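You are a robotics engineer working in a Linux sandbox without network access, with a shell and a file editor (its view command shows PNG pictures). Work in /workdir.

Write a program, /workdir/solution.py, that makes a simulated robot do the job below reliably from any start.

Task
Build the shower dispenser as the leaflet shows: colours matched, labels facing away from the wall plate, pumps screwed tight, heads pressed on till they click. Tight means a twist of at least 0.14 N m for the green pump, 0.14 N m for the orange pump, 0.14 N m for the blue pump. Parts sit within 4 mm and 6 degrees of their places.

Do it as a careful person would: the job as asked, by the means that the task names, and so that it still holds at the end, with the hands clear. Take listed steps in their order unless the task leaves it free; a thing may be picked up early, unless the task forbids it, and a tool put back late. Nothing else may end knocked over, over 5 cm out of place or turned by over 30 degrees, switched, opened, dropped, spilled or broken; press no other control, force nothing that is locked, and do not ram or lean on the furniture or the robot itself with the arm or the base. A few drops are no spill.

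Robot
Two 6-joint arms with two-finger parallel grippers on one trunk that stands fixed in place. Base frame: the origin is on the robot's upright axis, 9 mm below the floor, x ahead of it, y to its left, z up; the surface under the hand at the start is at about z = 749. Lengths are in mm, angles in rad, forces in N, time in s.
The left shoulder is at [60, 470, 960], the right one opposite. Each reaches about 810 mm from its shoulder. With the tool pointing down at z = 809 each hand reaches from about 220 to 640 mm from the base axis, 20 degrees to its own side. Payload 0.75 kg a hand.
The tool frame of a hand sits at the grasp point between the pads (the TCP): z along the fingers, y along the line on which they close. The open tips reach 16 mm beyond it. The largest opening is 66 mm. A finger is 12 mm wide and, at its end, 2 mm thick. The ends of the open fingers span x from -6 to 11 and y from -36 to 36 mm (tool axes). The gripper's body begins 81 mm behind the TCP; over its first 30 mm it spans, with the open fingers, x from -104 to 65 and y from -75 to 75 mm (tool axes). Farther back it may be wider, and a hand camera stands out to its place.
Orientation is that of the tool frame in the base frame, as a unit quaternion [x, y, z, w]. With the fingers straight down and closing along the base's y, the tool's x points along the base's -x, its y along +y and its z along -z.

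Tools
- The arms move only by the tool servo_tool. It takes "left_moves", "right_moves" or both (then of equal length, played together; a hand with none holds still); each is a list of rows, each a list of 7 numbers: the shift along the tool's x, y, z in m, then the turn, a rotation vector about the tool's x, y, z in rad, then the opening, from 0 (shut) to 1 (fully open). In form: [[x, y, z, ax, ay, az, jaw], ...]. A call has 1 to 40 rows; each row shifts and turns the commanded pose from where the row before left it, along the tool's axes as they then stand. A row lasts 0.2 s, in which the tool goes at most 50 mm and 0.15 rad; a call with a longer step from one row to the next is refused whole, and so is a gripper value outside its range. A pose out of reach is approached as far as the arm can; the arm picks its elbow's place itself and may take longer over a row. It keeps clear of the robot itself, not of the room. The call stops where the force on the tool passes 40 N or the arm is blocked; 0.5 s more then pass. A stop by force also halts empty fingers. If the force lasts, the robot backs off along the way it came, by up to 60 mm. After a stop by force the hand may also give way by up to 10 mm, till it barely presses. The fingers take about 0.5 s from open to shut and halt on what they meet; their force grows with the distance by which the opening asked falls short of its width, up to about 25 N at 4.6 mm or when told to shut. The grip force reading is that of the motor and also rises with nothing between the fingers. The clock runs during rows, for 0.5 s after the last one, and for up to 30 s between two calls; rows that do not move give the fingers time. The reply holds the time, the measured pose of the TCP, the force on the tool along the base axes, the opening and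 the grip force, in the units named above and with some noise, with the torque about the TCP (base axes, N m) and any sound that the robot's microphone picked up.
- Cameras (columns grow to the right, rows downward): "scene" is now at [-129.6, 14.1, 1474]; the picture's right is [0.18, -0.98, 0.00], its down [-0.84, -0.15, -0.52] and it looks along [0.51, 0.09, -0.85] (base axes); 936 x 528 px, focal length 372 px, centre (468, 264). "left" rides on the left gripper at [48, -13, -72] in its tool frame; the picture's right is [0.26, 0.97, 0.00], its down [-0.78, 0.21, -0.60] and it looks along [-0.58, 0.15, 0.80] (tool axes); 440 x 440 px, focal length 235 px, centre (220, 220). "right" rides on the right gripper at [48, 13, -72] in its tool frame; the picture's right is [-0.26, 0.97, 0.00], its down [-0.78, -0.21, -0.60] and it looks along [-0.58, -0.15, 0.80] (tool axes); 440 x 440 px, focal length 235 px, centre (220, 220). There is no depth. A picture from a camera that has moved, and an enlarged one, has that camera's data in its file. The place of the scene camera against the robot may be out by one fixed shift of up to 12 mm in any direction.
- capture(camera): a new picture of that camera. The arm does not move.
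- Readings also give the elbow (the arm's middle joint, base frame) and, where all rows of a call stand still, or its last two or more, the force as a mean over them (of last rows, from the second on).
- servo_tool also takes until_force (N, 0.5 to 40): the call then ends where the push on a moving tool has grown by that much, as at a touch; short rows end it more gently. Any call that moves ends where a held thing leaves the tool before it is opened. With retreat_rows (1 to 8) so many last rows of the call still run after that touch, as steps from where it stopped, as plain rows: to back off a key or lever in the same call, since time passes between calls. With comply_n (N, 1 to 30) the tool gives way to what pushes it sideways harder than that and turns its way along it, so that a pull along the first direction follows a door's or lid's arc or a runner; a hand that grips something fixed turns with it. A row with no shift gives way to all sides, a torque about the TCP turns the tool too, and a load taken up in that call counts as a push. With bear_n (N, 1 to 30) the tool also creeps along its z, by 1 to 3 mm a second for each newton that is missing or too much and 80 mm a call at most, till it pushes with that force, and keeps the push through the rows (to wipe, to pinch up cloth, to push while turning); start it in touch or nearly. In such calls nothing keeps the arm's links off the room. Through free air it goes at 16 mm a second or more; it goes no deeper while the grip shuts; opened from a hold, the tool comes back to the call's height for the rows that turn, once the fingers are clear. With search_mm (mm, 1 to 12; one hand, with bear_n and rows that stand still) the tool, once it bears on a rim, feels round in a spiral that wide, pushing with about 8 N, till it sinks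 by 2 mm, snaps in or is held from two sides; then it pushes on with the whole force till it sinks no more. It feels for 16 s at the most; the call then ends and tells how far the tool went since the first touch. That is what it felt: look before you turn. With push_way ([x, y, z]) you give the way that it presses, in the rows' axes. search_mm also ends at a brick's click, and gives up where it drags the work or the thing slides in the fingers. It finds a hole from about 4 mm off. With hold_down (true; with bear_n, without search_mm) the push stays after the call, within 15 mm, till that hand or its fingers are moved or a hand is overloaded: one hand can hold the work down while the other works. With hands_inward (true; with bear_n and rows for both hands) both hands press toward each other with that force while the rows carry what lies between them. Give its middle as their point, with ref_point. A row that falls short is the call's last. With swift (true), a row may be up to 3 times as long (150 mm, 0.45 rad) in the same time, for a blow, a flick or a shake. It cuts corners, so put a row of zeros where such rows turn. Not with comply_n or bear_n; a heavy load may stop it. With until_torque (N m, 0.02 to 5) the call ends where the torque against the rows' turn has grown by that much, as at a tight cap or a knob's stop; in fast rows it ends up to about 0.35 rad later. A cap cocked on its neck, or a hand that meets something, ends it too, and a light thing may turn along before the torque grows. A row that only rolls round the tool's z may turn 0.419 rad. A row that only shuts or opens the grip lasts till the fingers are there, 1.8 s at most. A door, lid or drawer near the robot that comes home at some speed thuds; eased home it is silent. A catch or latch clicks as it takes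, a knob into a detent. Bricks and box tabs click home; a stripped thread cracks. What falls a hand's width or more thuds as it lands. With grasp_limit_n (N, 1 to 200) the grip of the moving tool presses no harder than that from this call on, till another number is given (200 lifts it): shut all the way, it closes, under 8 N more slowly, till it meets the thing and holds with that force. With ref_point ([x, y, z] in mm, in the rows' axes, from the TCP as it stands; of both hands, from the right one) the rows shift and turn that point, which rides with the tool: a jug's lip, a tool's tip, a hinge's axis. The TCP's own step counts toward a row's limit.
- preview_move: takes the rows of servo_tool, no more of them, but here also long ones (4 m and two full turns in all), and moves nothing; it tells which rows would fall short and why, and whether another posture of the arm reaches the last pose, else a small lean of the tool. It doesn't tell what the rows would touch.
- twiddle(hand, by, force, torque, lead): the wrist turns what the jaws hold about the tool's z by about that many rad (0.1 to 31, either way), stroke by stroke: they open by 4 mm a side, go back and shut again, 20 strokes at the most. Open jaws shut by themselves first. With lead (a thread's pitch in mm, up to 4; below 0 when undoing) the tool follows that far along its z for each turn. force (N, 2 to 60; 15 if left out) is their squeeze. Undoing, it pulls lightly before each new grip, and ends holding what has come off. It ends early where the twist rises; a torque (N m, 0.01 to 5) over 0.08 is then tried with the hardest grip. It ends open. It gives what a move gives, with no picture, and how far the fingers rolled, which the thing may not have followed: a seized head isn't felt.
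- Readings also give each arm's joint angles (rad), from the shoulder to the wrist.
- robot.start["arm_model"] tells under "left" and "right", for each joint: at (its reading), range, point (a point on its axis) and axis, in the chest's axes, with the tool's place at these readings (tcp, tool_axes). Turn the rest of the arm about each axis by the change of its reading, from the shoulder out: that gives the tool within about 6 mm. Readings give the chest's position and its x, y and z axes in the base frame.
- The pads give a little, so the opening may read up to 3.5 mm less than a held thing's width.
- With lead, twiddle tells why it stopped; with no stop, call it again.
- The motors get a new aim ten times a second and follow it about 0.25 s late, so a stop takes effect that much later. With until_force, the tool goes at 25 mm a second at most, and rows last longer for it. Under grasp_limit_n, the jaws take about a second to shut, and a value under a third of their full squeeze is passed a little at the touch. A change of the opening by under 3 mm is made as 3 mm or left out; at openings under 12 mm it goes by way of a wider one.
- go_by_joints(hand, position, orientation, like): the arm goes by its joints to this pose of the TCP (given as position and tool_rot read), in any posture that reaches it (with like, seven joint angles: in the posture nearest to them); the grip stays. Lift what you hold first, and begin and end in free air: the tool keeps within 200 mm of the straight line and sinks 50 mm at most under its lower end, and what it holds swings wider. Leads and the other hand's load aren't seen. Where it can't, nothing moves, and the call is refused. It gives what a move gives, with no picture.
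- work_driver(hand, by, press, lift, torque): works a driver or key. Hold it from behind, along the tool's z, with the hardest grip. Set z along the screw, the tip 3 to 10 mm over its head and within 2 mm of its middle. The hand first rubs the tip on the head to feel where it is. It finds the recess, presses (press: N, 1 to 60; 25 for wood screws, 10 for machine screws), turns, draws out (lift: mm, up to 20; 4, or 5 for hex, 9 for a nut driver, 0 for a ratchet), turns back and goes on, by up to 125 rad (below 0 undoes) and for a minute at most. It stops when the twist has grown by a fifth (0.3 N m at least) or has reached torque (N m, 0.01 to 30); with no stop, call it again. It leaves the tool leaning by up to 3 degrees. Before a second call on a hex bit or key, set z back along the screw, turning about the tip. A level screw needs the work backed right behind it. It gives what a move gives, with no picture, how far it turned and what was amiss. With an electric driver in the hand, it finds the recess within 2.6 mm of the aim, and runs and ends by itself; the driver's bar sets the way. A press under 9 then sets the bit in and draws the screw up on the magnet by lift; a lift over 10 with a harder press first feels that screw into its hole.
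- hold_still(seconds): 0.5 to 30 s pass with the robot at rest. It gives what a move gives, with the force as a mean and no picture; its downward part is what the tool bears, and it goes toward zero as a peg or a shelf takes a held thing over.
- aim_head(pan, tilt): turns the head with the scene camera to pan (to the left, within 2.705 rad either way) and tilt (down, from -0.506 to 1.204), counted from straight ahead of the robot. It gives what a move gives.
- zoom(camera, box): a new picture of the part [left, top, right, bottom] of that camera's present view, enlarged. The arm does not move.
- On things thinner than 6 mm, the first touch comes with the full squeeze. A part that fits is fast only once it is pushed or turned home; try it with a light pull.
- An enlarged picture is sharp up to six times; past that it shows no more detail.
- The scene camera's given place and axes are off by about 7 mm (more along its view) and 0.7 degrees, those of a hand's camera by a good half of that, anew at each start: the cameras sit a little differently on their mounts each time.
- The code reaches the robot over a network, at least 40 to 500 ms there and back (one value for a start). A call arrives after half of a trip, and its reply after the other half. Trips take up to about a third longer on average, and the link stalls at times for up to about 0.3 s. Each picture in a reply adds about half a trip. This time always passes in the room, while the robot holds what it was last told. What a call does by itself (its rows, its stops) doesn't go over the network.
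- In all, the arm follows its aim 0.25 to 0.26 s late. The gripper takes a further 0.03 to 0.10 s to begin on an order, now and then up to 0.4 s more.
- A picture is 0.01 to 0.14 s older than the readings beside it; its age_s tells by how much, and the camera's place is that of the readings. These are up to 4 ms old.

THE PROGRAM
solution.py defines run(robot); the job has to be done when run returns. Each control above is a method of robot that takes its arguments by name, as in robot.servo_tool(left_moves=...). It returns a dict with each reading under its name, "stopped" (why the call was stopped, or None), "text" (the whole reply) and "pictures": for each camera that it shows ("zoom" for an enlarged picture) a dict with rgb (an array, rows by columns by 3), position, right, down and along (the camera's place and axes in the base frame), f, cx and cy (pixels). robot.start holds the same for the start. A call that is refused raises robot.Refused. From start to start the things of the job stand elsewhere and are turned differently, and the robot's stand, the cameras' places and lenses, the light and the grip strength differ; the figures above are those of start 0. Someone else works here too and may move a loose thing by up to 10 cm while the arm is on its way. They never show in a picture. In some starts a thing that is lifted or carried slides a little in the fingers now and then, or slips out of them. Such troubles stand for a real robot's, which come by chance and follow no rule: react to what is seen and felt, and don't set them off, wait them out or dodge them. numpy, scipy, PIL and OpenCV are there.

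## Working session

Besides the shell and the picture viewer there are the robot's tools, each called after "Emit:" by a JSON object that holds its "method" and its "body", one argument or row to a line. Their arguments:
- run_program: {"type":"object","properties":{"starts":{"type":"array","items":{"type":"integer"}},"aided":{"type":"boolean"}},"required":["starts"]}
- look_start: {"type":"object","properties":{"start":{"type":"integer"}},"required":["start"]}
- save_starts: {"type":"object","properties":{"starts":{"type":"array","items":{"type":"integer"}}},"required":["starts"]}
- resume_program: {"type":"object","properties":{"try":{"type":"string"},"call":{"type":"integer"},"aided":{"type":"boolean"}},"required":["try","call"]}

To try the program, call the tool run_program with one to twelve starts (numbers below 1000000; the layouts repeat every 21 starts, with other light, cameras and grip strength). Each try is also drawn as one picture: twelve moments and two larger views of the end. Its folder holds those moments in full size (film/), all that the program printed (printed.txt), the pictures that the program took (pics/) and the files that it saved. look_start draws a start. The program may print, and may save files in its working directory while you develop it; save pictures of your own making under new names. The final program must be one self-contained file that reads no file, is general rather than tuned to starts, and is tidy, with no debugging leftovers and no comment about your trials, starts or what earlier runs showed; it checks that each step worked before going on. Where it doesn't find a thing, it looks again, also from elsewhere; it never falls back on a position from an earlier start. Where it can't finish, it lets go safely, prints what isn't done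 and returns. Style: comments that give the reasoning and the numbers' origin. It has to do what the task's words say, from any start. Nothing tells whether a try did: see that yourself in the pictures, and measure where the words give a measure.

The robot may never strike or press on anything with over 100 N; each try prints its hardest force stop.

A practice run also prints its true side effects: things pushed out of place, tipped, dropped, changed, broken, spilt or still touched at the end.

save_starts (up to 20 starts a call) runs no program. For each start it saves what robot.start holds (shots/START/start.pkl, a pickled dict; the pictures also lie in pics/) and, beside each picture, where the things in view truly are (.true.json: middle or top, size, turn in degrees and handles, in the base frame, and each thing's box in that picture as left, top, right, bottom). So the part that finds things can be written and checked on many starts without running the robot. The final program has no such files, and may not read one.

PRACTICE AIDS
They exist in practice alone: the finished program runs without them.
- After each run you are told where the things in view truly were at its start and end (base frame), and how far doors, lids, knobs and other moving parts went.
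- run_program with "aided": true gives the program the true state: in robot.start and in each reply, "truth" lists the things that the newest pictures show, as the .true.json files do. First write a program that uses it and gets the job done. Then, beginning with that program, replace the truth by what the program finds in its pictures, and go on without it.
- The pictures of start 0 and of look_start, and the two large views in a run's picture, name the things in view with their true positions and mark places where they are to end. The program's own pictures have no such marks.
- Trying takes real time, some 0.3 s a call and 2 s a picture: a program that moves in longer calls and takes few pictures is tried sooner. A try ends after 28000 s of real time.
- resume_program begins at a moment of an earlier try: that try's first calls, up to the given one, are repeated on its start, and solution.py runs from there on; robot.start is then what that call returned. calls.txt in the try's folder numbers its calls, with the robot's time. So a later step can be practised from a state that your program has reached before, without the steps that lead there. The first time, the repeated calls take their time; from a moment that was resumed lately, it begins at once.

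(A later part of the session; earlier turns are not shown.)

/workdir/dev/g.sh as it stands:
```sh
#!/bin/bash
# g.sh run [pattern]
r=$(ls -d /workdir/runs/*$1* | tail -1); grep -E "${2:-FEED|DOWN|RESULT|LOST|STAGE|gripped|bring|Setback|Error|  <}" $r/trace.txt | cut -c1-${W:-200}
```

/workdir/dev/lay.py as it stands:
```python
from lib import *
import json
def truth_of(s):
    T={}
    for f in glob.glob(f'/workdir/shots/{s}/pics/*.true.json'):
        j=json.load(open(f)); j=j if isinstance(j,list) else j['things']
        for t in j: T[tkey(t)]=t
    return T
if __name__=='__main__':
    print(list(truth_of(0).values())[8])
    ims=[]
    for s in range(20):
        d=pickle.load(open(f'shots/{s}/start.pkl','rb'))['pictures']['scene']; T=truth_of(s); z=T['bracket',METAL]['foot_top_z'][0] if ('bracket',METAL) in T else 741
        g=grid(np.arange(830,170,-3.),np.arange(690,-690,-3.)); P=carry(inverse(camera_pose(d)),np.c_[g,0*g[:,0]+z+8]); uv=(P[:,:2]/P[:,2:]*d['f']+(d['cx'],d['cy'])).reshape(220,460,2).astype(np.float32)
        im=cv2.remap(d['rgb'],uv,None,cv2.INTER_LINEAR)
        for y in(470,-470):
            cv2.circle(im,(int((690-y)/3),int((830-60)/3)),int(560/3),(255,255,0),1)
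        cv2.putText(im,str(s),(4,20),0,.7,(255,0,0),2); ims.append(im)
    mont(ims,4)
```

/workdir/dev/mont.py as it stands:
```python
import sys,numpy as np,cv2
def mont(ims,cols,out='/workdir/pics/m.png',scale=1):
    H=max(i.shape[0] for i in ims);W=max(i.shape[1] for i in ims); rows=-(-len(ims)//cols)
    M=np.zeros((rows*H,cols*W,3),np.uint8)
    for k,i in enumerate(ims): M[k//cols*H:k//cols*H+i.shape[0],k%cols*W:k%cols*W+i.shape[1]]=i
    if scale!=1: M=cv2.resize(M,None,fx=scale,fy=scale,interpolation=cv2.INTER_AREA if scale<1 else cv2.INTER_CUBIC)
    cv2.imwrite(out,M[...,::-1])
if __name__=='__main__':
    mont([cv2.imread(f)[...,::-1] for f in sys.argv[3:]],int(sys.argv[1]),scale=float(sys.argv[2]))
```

```bash
cd /workdir; cat dev/lib.py; cat dev/t6.py; (cd dev && cd .. && PYTHONPATH=dev python3 dev/lay.py); nproc; free -g
```

```text
import glob,sys,pickle,time,types
sys.path.insert(0,'/workdir/dev')
from mont import mont
TR=[]
def trace(*a):
    if a[0]=='raw': a[1].bal=a[2]
    else: TR.append(a)
for _f in sorted(glob.glob('/workdir/src/*.py')): exec(compile(open(_f).read(),_f,'exec'))
np.set_printoptions(precision=1,suppress=True,linewidth=200)
COL={'shampoo':1,'conditioner':2,'body':3,'green':1,'orange':2,'blue':3,'dispenser':METAL,'neck':METAL}
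def tkey(t):
    w=t['name'].split(); return w[-1],(WHITE if w[-1]=='leaflet' else COL[w[0]])
def terr(part,t):
    T=part.pose; c=carry(T,part.shape.middle); return np.r_[c-t['centre'],0 if part.round else (np.degrees(heading(T))-t['yaw']+(90 if part.kind=='plate' else 180))%(180 if part.kind=='plate' else 360)-(90 if part.kind=='plate' else 180),np.degrees(lean(T))-t['tilt']]
def rgb_of(pic):
    L,G,O,B,_=pic.signals; l=np.exp(L); g=l+G*2/3; r=g+O; b=l+B*2/3
    return np.clip(255*(np.clip(np.dstack([r,g,b])-.04,0,9)*[.56,.54,.49])**.8,0,255).astype(np.uint8)
def overlay(sight,cam,pic,sc=1,parts=None):
    im=to_im(pic,sc)
    for p in parts or sight.known():
        o=Outline(pic,p.shape,inverse(cam.pose)@p.pose,sight._others(cam,p))
        for u,v in (o.pixels+.5)*sc-.5: cv2.circle(im,(int(round(u*8)),int(round(v*8))),6,(255,0,255),-1,cv2.LINE_AA,3)
    return im
class Replay:
    def __init__(s,log): s.log=log; s.i=0; s.start=log[0][2]
    def __getattr__(s,n):
        def f(**k):
            while s.log[s.i][0]!=n: s.i+=1
            s.i+=1; return s.log[s.i-1][2]
        return f

SHAPES={k:p.shape for k,p in make_parts(Filter()).items()}
def load(run):
    run=sorted(glob.glob(f'/workdir/runs/*{run}'))[-1]; return run,pickle.load(open(run+'/log.pkl','rb'))
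def load_pic(run,f):
    bal=cv2.imread(f"{run}/bal/{f['pic']}.png").astype(np.float32)/120; a=f['args']
    if len(a)==2 and f.get('cam','scene')!='scene': a=(*a,FG[f['cam']])
    p=Picture(bal,*a); p.bal=bal; return p
_st=pickle.load(open('/workdir/shots/0/start.pkl','rb'))
FG={h:Arm(types.SimpleNamespace(start=_st,capture=lambda camera:_st),Filter(),h).camera.fingers(66) for h in('left','right')}
def others_of(f): return [(SHAPES[k] if k else DECK,T) for k,T in f['others']]
def draw(im,pic,shape,T,others,sc):
    o=Outline(pic,shape,T,others)
    if len(o)==0: return
    off,st=o.steps(3); noise=np.hypot(.45,.15*o.scale)[:,None]; m=(st*np.exp(-(off/noise/1.2)**2/2)).sum(1); w=m/(m+.1); unc=o.uncovered()
    for (u,v),a,b in zip((o.pixels+.5)*sc-.5,w,unc): cv2.circle(im,(int(round(u*8)),int(round(v*8))),7,(255,255,0) if a>.5 else (255,0,255) if b else (90,90,90),-1,cv2.LINE_AA,3)
def to_im(pic,sc): return cv2.resize(np.clip(255*(pic.bal*[.56,.54,.49])**.8,0,255).astype(np.uint8),None,fx=sc,fy=sc,interpolation=cv2.INTER_CUBIC)
from lib import *
ims=[]
for run in sys.argv[1:]:
    L=pickle.load(open(f'runs/{run}/log.pkl','rb')); TR.clear(); t0=time.time()
    S=Sight(Replay(L),Filter()); S.aim_scene_camera(); pic=S.panorama()
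    for p in S.parts.values(): S.find(S.scene,pic,p)
    truth={tkey(t):t for e in L for t in e[2].get('truth',[])}
    print(run,'time %.1f'%(time.time()-t0),'table',S.table.pose[2,3].round(1),truth['bracket',METAL]['foot_top_z'][0])
    e0=np.median([terr(p,truth[k]) for k,p in S.parts.items() if p.known and k in truth],0); print('   common',e0)
    for k,p in S.parts.items():
        q=sorted([round(float(a[4].quality),2) for a in TR if a[0]=='find' and a[3] is p],reverse=True)
        e=terr(p,truth[k])-e0 if p.known and k in truth else None
        if e is None or abs(e).max()>5 or q[0]<.7: print('  ',p.name,p.known,e,q[:5],p.pose[:3,3])
    im=overlay(S,S.scene,pic)
    cv2.polylines(im,[pic.pixels(carry(inverse(S.scene.pose),np.c_[S.table_rim,S.table_rim[:,0]*0+741])).astype(np.int32)],True,(255,255,0))
    cv2.polylines(im,[pic.pixels(carry(inverse(S.scene.pose),np.array([[170,-640,833],[170,640,833]]))).astype(np.int32)],False,(255,0,0))
    ims.append(im)
mont(ims[:2],1,scale=.8)
2
               total        used        free      shared  buff/cache   available
Mem:               3           0           3           0           0           3
Swap:              0           0           0Traceback (most recent call last):
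  File "/workdir/dev/lay.py", line 1, in <module>
    from lib import *
  File "/workdir/dev/lib.py", line 3, in <module>
    from mont import mont
  File "/workdir/dev/mont.py", line 1, in <module>
    import sys,numpy as np,cv2
ModuleNotFoundError: No module named 'cv2'
```

View /workdir/start0/pics/000_scene.png

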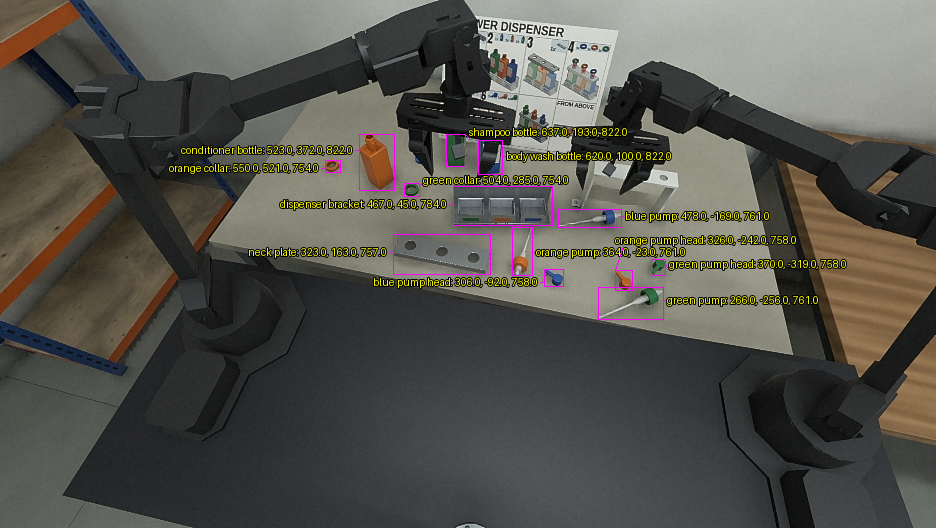

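```bash
cd /workdir && python3 dev/lay.py; cat dev/mont.py
```

```text
{'name': 'green pump', 'centre': [266.0, -256.0, 761.0], 'size': [34.0, 34.0, 151.0], 'yaw': -169.0, 'tilt': 83, 'foot_top_z': [730.0, 791.0]}
import sys,numpy as np,cv2
def mont(ims,cols,out='/workdir/pics/m.png',scale=1):
    H=max(i.shape[0] for i in ims);W=max(i.shape[1] for i in ims); rows=-(-len(ims)//cols)
    M=np.zeros((rows*H,cols*W,3),np.uint8)
    for k,i in enumerate(ims): M[k//cols*H:k//cols*H+i.shape[0],k%cols*W:k%cols*W+i.shape[1]]=i
    if scale!=1: M=cv2.resize(M,None,fx=scale,fy=scale,interpolation=cv2.INTER_AREA if scale<1 else cv2.INTER_CUBIC)
    cv2.imwrite(out,M[...,::-1])
if __name__=='__main__':
    mont([cv2.imread(f)[...,::-1] for f in sys.argv[3:]],int(sys.argv[1]),scale=float(sys.argv[2]))
```

View /workdir/pics/m.png

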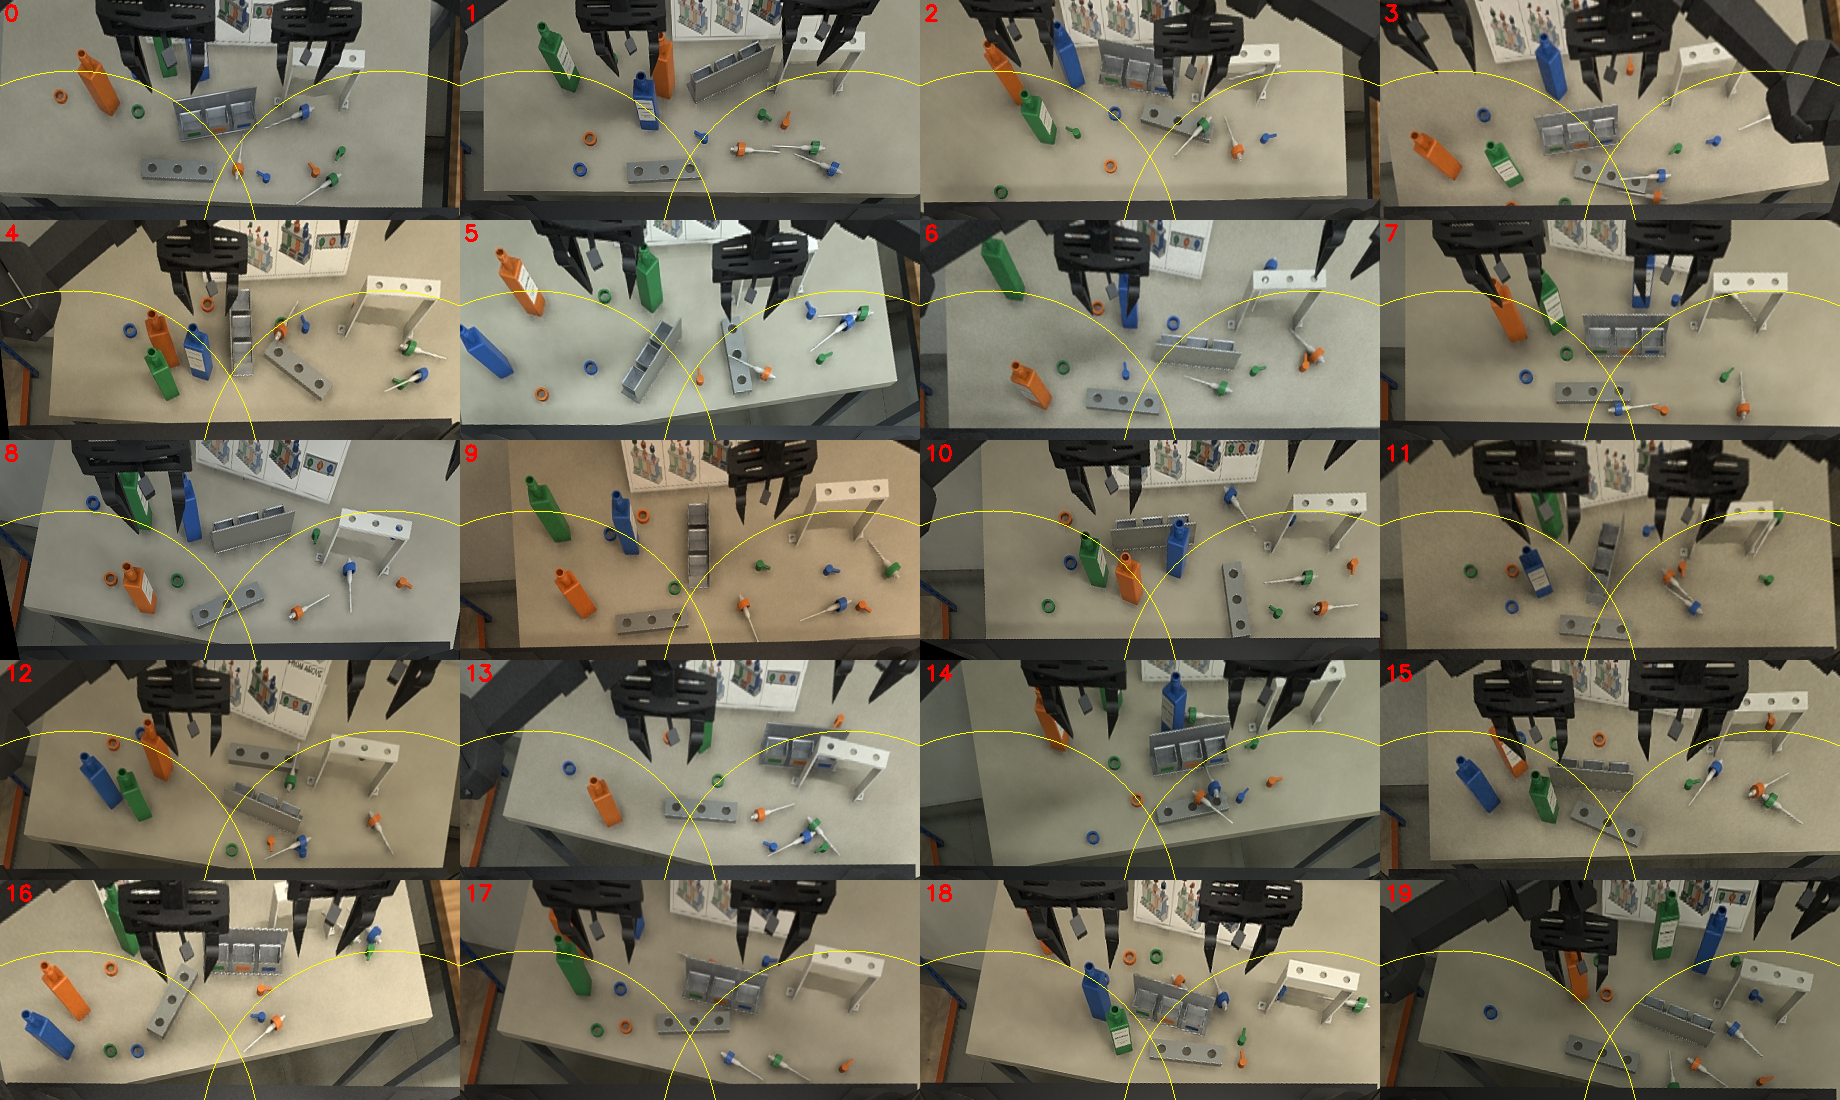

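```bash
cd /workdir && for r in 031 032 033; do echo == $r; W=170 dev/g.sh $r "RES|STAGE|  <" | head -48; done
```

```text
== 031
472   889 STAGE head above cpu 2
476   894 STAGE head near cpu 3
478   895 RES ([384.0, 224.0, 930.0], -110.0, 1, [921.0, 940.0]) ([395.0, 221.0, 847.0], -154.0, 0, [772.0, 923.0])
478   895 RES [-0.2  0.4  1.4  0.8] [ 0.8 -0.5 -2.1  0.6] [0.8, -1.3, 7.0]
482   902 RES [-0.3  0.5  3.9  0.4] [ 0.3 -0.2 -3.5  0.5] [-7.5, 5.3, 4.9]
488   911 RES [-0.   0.4  3.4  1.7] [ 0.9 -0.9 -3.   0.8] [5.8, -3.9, 7.0]
494   919 RES [-0.4  0.1  4.1  0.9] [-0.6 -0.2 -2.6  0.4] [-3.1, 2.2, 6.8]
500   928 RES [-0.4  0.5  2.4  1.9] [ 1.3 -0.9 -0.3  0.8] [6.9, -5.0, 10.6]
507   936 RES ([385.0, 224.0, 929.0], -110.0, 1, [920.0, 938.0]) ([396.0, 221.0, 847.0], -152.0, 0, [772.0, 923.0])
507   936 RES [ 0.2 -0.4  3.1  1.9] [ 0.8 -0.2 -3.   1.4] [4.6, -3.1, 9.7]
510   942 RES [-0.4  0.2  3.2  0.6] [ 1.1 -1.1 -2.6  0.5] [-1.4, 1.4, 4.6]
516   950 RES [ 0.4 -1.   3.5  1.8] [ 0.5  0.8 -2.9  1.6] [7.4, -6.1, 7.2]
520   956 RES [-0.2  0.   3.3  0.8] [-0.   0.6 -2.6  0.9] [-4.9, 4.1, 3.3]
525   964 RES [-0.4 -0.1  4.2  1.7] [ 1.5 -0.6 -2.5  1. ] [4.4, -4.1, 5.9]
530   970 RES ([384.0, 225.0, 930.0], -110.0, 1, [920.0, 939.0]) ([396.0, 221.0, 847.0], -152.0, 0, [772.0, 923.0])
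530   970 RES [-0.6  0.1  3.1  0.8] [ 0.6  0.3 -2.1  1.1] [0.3, -1.1, 6.9]
536   979 RES [ 0.3 -0.2  2.1  1.1] [ 1.7 -0.2 -0.8  1.3] [-9.6, 6.1, 0.0]
539   984 RES [-0.5  0.   3.   0.6] [ 0.2  1.2 -0.9  0.3] [9.8, -8.2, 1.7]
543   990 RES [0.6 0.1 3.3 1. ] [ 0.7 -0.6 -1.4  1.3] [-7.7, 6.7, 2.8]
549   998 RES [-0.2  0.7  2.3  0.4] [ 1.1 -1.3 -0.7  1. ] [9.6, -8.3, 2.4]
556  1006 RES ([385.0, 224.0, 932.0], -110.0, 1, [923.0, 941.0]) ([397.0, 220.0, 847.0], -152.0, 1, [772.0, 923.0])
556  1006 RES [-0.6  0.4  2.4  1.3] [ 0.6 -0.1 -1.1  5.2] [-7.2, 6.8, 4.5]
562  1016 RES [-0.7  0.5  2.2  0.5] [ 0.2  0.4 -2.   0.7] [-3.3, 2.2, 6.7]
566  1022 RES [-0.2 -0.1  3.   1.7] [ 2.2 -0.8 -1.2  0.8] [6.4, -4.1, 10.4]
572  1030 RES [-1.3  1.8  1.8  0.8] [ 0.5  0.3 -1.1  0.8] [-8.0, 7.6, 6.7]
578  1039 RES [-0.9 -0.1  2.2  2. ] [ 1.4 -0.9 -1.1  1. ] [4.7, -4.1, 11.5]
583  1045 RES ([383.0, 225.0, 930.0], -111.0, 5, [919.0, 941.0]) ([396.0, 219.0, 847.0], -152.0, 0, [772.0, 923.0])
583  1045 RES [-0.2  0.1  2.3  0.5] [ 1.1 -0.3 -1.5  1.1] [-3.9, 1.6, 8.9]
586  1050 RES [-0.3 -0.5  4.2  0.5] [ 0.4 -0.4 -1.4  0.8] [1.0, -0.7, 8.7]
592  1059 RES [ 0.2 -0.5  3.1  1.6] [ 2.  -1.6 -1.7  0.8] [6.3, -4.1, 10.1]
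597  1066 RES [-0.3 -0.1  3.1  0.5] [-0.1  2.  -1.6  0.2] [-7.5, 5.2, 7.1]
600  1071 RES [-0.2  0.3  2.9  1.1] [ 1.  -2.7 -1.2  1. ] [-8.1, 7.1, -1.1]
== 032
478   896 RES [ 0.3 -0.1 -3.5  8.3] [6.8, -5.8, 8.7] ([384.0, 223.0, 929.0], -103.0, 0, [920.0, 938.0]) ([395.0, 221.0, 847.0], -154.0, 0, [772.0, 923.0])
478   896 STAGE in cpu 1
480   898 RES 4 [ 1.3 -0.6 -3.3  8.2] [5.3, -5.0, 8.9] ([385.0, 222.0, 929.0], -103.0, 1, [919.0, 938.0]) ([396.0, 220.0, 847.0], -154.0, 1, [771.0, 923.0])
482   901 RES 8 [ 3.2 -1.7 -3.1  7.7] [0.1, -0.8, 11.6] ([387.0, 221.0, 929.0], -103.0, 1, [919.0, 938.0]) ([397.0, 219.0, 847.0], -153.0, 1, [771.0, 923.0])
484   904 RES 12 [ 7.4 -3.4 -3.9  6.5] [3.0, -1.6, 13.9] ([391.0, 220.0, 928.0], -103.0, 3, [918.0, 938.0]) ([399.0, 218.0, 848.0], -152.0, 3, [771.0, 925.0])
486   907 RES 16 [13.  -6.2 -4.4  5. ] [3.7, -3.1, 20.0] ([396.0, 217.0, 927.0], -103.0, 4, [916.0, 938.0]) ([402.0, 217.0, 848.0], -152.0, 5, [771.0, 926.0])
488   909 RES 20 [22.1 -9.9 -4.6  3.4] [2.2, -0.8, 22.4] ([404.0, 214.0, 928.0], -102.0, 3, [918.0, 938.0]) ([406.0, 215.0, 850.0], -152.0, 8, [771.0, 928.0])
489   912    < servo_tool None ['heard: snap']
490   912 RES 24 [ 27.5 -12.6  -6.3  13.1] [1.2, 0.0, 22.9] ([413.0, 208.0, 927.0], -89.0, 11, [914.0, 940.0]) ([411.0, 213.0, 851.0], -149.0, 11, [772.0, 929.0])
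492   914 RES 28 [ 44.4 -18.8  -7.1  11. ] [0.3, 1.8, 32.6] ([429.0, 203.0, 927.0], -92.0, 11, [914.0, 940.0]) ([420.0, 210.0, 852.0], -152.0, 16, [772.0, 931.0])
== 033
481   900 RES [ 0.1 -0.  -4.6 -4.6 -0.4  8.1] ([384.0, 223.0, 929.0], -103.0, 0, [920.0, 938.0]) ([395.0, 221.0, 847.0], -154.0, 0, [772.0, 923.0])
481   900 STAGE loose cpu 1
487   908 RES 4 [-0.3  0.6 -0.1] [-0.5  0.4 -4.   1.   2.2  2.5] [-2.3, 1.3, 7.9] ([384.0, 224.0, 928.0], -103.0, 1, [918.0, 937.0]) ([395.0, 221.0, 847.0], -154.0, 0)
489   910 RES 8 [-0.4  0.6 -0.1] [-0.4 -3.5 -8.   4.2  1.9  2.1] [6.6, -5.7, 16.1] ([384.0, 224.0, 928.0], -103.0, 1, [918.0, 937.0]) ([395.0, 221.0, 847.0], -154.0, 0)
491   912 RES 12 [-0.5  0.8 -0.3] [  1.2  -7.5 -11.6   3.4   1.2   6. ] [0.4, -0.9, 14.6] ([384.0, 224.0, 928.0], -103.0, 1, [918.0, 937.0]) ([395.0, 221.0, 847.0], -154.
493   914 RES 16 [-1.1  1.1 -0.9] [  3.  -14.  -16.3   5.2   1.5   3.5] [5.4, -6.6, 19.2] ([383.0, 224.0, 927.0], -103.0, 1, [918.0, 936.0]) ([395.0, 221.0, 847.0], -154.
494   916    < servo_tool None ['heard: snap']
495   916 RES 20 [-1.8  1.9 -4.6] [  3.4 -18.1 -18.5   7.9   0.1  -1.2] [3.4, -4.8, 20.7] ([382.0, 225.0, 923.0], -103.0, 1, [914.0, 933.0]) ([394.0, 222.0, 847.0], -153.
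497   918 RES 24 [-0.8  1.8 -5.5] [  3.1 -30.9 -28.7   8.4  -0.7  -1.8] [5.1, -5.5, 30.5] ([383.0, 225.0, 922.0], -103.0, 0, [913.0, 931.0]) ([395.0, 222.0, 847.0], -153.
498   920    < servo_tool stopped in row 2 (left hand): the force on the tool passed its limit at 40 N (the readings are from after the stop); the commanded pose is now t
499   920 RES 28 [-1.2  0.9 -5. ] [ 2.  28.9  0.4 -2.4  3.5 -2.3] [1.2, -0.7, 4.7] ([384.0, 224.0, 923.0], -103.0, 0, [914.0, 932.0]) ([395.0, 221.0, 847.0], -153.0, 0)
500   923    < servo_tool None ['stops so far: 1, the hardest at 40 N']
501   925    < servo_tool None ['stops so far: 1, the hardest at 40 N']
502   926    < servo_tool None ['stops so far: 1, the hardest at 40 N']
503   926 RES [-0.2 -1.2 -8.6 -2.  -0.1  6.9] ([384.0, 224.0, 923.0], -103.0, 0, [914.0, 932.0]) ([395.0, 221.0, 847.0], -153.0, 0, [772.0, 923.0])
503   926 STAGE pressed cpu 1
504   929    < servo_tool None ['stops so far: 1, the hardest at 40 N']
505   931    < servo_tool None ['stops so far: 1, the hardest at 40 N']
506   932    < servo_tool None ['stops so far: 1, the hardest at 40 N']
507   933    < servo_tool None ['stops so far: 1, the hardest at 40 N']
508   933 RES [-0.01, -0.02, 0.08] ([385.0, 225.0, 923.0], -106.0, 1, [913.0, 932.0]) ([396.0, 222.0, 847.0], -155.0, 0, [771.0, 923.0])
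509   935    < servo_tool None ['stops so far: 1, the hardest at 40 N']
510   935 RES [0.0, -0.01, 0.05] ([385.0, 226.0, 923.0], -109.0, 1, [913.0, 932.0]) ([396.0, 222.0, 847.0], -159.0, 0, [771.0, 923.0])
511   937    < servo_tool None ['stops so far: 1, the hardest at 40 N']
512   937 RES [0.3, 0.33, 0.05] ([385.0, 227.0, 923.0], -113.0, 1, [913.0, 932.0]) ([396.0, 222.0, 847.0], -162.0, 0, [771.0, 923.0])
513   939    < servo_tool None ['stops so far: 1, the hardest at 40 N']
514   939 RES [0.26, 0.27, 0.05] ([386.0, 227.0, 923.0], -116.0, 1, [913.0, 932.0]) ([396.0, 222.0, 847.0], -166.0, 0, [771.0, 923.0])
515   940    < servo_tool None ['stops so far: 1, the hardest at 40 N']
516   940 RES [0.27, 0.26, -0.01] ([386.0, 228.0, 923.0], -120.0, 1, [913.0, 932.0]) ([396.0, 222.0, 847.0], -169.0, 0, [771.0, 923.0])
```

```bash
cd /workdir && W=150 dev/g.sh 027 "TW|RES|STAGE|  <" | head -50; W=150 dev/g.sh 028 "TW" | head -36
```

```text
408   718 TW grip 32.8 -0.03328742178313195
409   730 TW -2.882 -0.0015942789869507685
412   734 RES [ -0.1   0.3 136. ] ([393.0, 221.0, 852.0], 111.0, 0, 412) ([393.0, 221.0, 826.0], -111.0, 0, 412) ([370.0, 149.0, 784.0], -109.0, 0, 41
412   734 STAGE tw cpu 2
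418   752 TW grip 32.8 0.05661454692619081
419   764 TW -2.885 -0.024661938244475712
422   768 RES [ -0.1   0.1 133.2] ([395.0, 220.0, 850.0], 148.0, 0, 422) ([395.0, 220.0, 826.0], -112.0, 0, 422) ([371.0, 149.0, 784.0], -110.0, 0, 42
422   768 STAGE tw cpu 2
428   786 TW grip 32.8 -0.04413478498622841
429   791 TW 2.232 -0.089 None
430   794 TW 1.639 -0.052 None
431   799 TW 1.047 -0.102 None
432   802 TW 0.461 -0.096 None
433   806 TW -0.122 -0.093 None
434   809 TW -0.703 -0.086 None
435   812 TW -1.286 -0.104 None
436   816 TW -1.868 -0.085 None
437   819 TW -2.452 -0.111 None
440   822 RES [ -0.2  -0.3 130.1] ([395.0, 221.0, 847.0], -154.0, 0, 440) ([395.0, 221.0, 826.0], -111.0, 0, 440) ([371.0, 149.0, 784.0], -110.0, 0, 4
440   822 STAGE tw cpu 3
445   838 TW grip 32.5 -0.002653039284896219
446   842 TW 2.208 -0.031 None
447   846 TW 1.609 0.012 None
448   850 TW 1.007 -0.002 None
449   854    < servo_tool stopped in row 7 (left hand): the torque grew by the amount asked; the commanded pose is now the measured one ['stopped in r
449   854 TW 0.721 0.025 stopped in row 7 (left hand): the torque grew by the amount asked; the commanded pose is now the measured one
450   855 TW 0.719 -0.168
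451   856 TW 0.710 -0.235
452   857 TW 0.691 -0.215
453   858 TW 0.674 -0.208
454   860 TW 0.660 -0.240
455   861 TW 0.635 -0.237
456   862 TW 0.620 -0.253
457   863 TW 0.597 -0.268
458   863 RES ([395.0, 221.0, 846.0], 79.0, 0, 458) ([395.0, 221.0, 826.0], -112.0, 0, 458) ([371.0, 149.0, 784.0], -110.0, 0, 458)
459   865 TW 0.576 -0.296
460   866 TW 0.564 -0.283
461   867 TW 0.539 -0.248
462   868 TW 0.517 -0.244
463   869 TW 0.503 -0.227
464   870 TW 0.469 -0.158
465   871 TW 0.466 -0.314
466   873 TW 0.440 -0.261
467   873 RES ([394.0, 222.0, 846.0], 70.0, 0, 467) ([394.0, 222.0, 826.0], -116.0, 0, 467) ([366.0, 152.0, 784.0], -113.0, 0, 467)
468   874 TW 0.428 -0.481
469   875 TW 0.396 -0.261
470   876 TW 0.391 -0.423
471   878 TW 0.354 -0.289
472   879 TW 0.330 -0.216
473   880 TW 0.326 -0.385
445   838 TW grip 32.5 0.048213418447363175 [3.8, -3.0, 5.5] [392.0, 217.4, 903.0]
446   839 TW push -0.08393719548924612 [5.2, -4.0, 12.2] [392.3, 217.6, 902.5]
448   842 TW 2.272 -0.008 [-2.4, 2.1, 7.7] [392.7, 217.7, 902.4] 285.0 -111.0 -110.0
450   844 TW 1.726 -0.047 [3.1, -2.2, 8.8] [392.7, 217.7, 902.1] 254.0 -111.0 -110.0
452   848 TW 1.168 0.031 [2.7, -1.9, 10.3] [392.3, 217.6, 901.7] 222.0 -111.0 -110.0
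454   850 TW 1.121 -0.060 [4.1, -2.1, 9.2] [392.3, 217.6, 901.7] 219.0 -111.0 -110.0
456   852 TW 1.073 -0.005 [4.8, -2.6, 11.4] [392.3, 217.7, 901.6] 216.0 -111.0 -110.0
458   854 TW 1.023 -0.059 [4.2, -3.6, 9.7] [392.3, 217.7, 901.6] 213.0 -111.0 -110.0
460   857 TW 0.977 -0.091 [4.3, -3.2, 9.4] [392.2, 217.7, 901.6] 211.0 -111.0 -110.0
462   859 TW 0.927 -0.073 [3.5, -3.1, 11.1] [392.2, 217.7, 901.5] 208.0 -111.0 -110.0
464   862 TW 0.883 -0.107 [4.8, -3.4, 12.0] [392.2, 217.7, 901.5] 205.0 -111.0 -110.0
466   864 TW 0.836 -0.136 [4.1, -3.1, 11.5] [392.2, 217.7, 901.5] 203.0 -111.0 -110.0
468   866 TW 0.785 -0.103 [1.0, -0.9, 10.9] [392.2, 217.6, 901.5] 201.0 -112.0 -110.0
470   868 TW 0.738 -0.128 [4.3, -3.8, 11.0] [392.3, 217.5, 901.4] 198.0 -112.0 -110.0
472   871 TW 0.696 -0.215 [2.5, -2.4, 8.9] [392.2, 217.5, 901.4] 196.0 -112.0 -110.0
474   873 TW 0.648 -0.243 [2.1, -2.4, 8.5] [392.2, 217.5, 901.4] 193.0 -112.0 -110.0
476   876 TW 0.599 -0.263 [1.9, -1.7, 8.0] [392.2, 217.5, 901.4] 190.0 -112.0 -110.0
478   878 TW 0.546 -0.264 [3.4, -2.0, 8.6] [392.2, 217.5, 901.4] 187.0 -112.0 -110.0
480   880 TW 0.515 -0.388 [1.6, -2.5, 9.3] [392.1, 217.6, 901.3] 186.0 -113.0 -110.0
482   882 TW 0.469 -0.448 [4.0, -4.6, 8.0] [391.3, 218.3, 901.4] 186.0 -115.0 -112.0
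484   885 TW 0.428 -0.519 [4.9, -5.3, 11.3] [390.9, 218.5, 901.1] 186.0 -115.0 -112.0
486   887 TW 0.372 -0.474 [1.1, -2.0, 10.3] [390.6, 218.5, 901.1] 186.0 -115.0 -112.0
488   889 TW 0.321 -0.493 [-2.5, 0.4, 8.7] [390.2, 218.8, 901.1] 186.0 -115.0 -112.0
490   891 TW 0.243 -0.177 [3.9, -3.3, 13.6] [390.0, 219.3, 900.8] 186.0 -115.0 -113.0
492   894 TW 0.195 -0.201 [-1.2, 0.6, 12.4] [390.1, 219.4, 900.8] 186.0 -115.0 -113.0
494   896 TW 0.145 -0.211 [-1.3, 0.5, 12.1] [390.2, 219.6, 900.8] 186.0 -115.0 -113.0
496   898 TW 0.113 -0.371 [0.4, 0.0, 13.2] [390.2, 219.6, 900.8] 186.0 -115.0 -113.0
498   901 TW 0.065 -0.372 [-0.8, -0.5, 12.3] [390.6, 220.0, 900.9] 186.0 -115.0 -113.0
500   903 TW 0.009 -0.377 [-3.5, 2.9, 11.4] [390.8, 220.3, 900.8] 186.0 -116.0 -113.0
502   905 TW -0.044 -0.132 [1.0, -0.8, 12.6] [391.0, 220.5, 900.8] 186.0 -114.0 -114.0
504   908 TW -0.093 -0.365 [-1.3, 1.1, 12.9] [390.9, 221.0, 900.6] 186.0 -116.0 -114.0
506   910 TW -0.178 -0.058 [1.1, 1.3, 12.9] [391.7, 222.1, 900.5] 186.0 -115.0 -114.0
508   912 TW -0.202 -0.250 [1.7, 0.6, 12.3] [391.8, 222.3, 900.5] 186.0 -116.0 -114.0
510   914 TW -0.260 -0.079 [-1.3, 2.3, 10.0] [392.2, 222.8, 900.5] 185.0 -115.0 -114.0
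512   917 TW -0.298 -0.193 [5.2, -1.9, 14.3] [392.7, 222.8, 900.5] 185.0 -115.0 -114.0
512   917 TW {'name': 'green pump', 'centre': [401.0, 217.0, 847.0], 'size': [34.0, 34.0, 151.0], 'yaw': 70.0, 'tilt': 2, 'foot_top_z': [770.0, 923.0]
```

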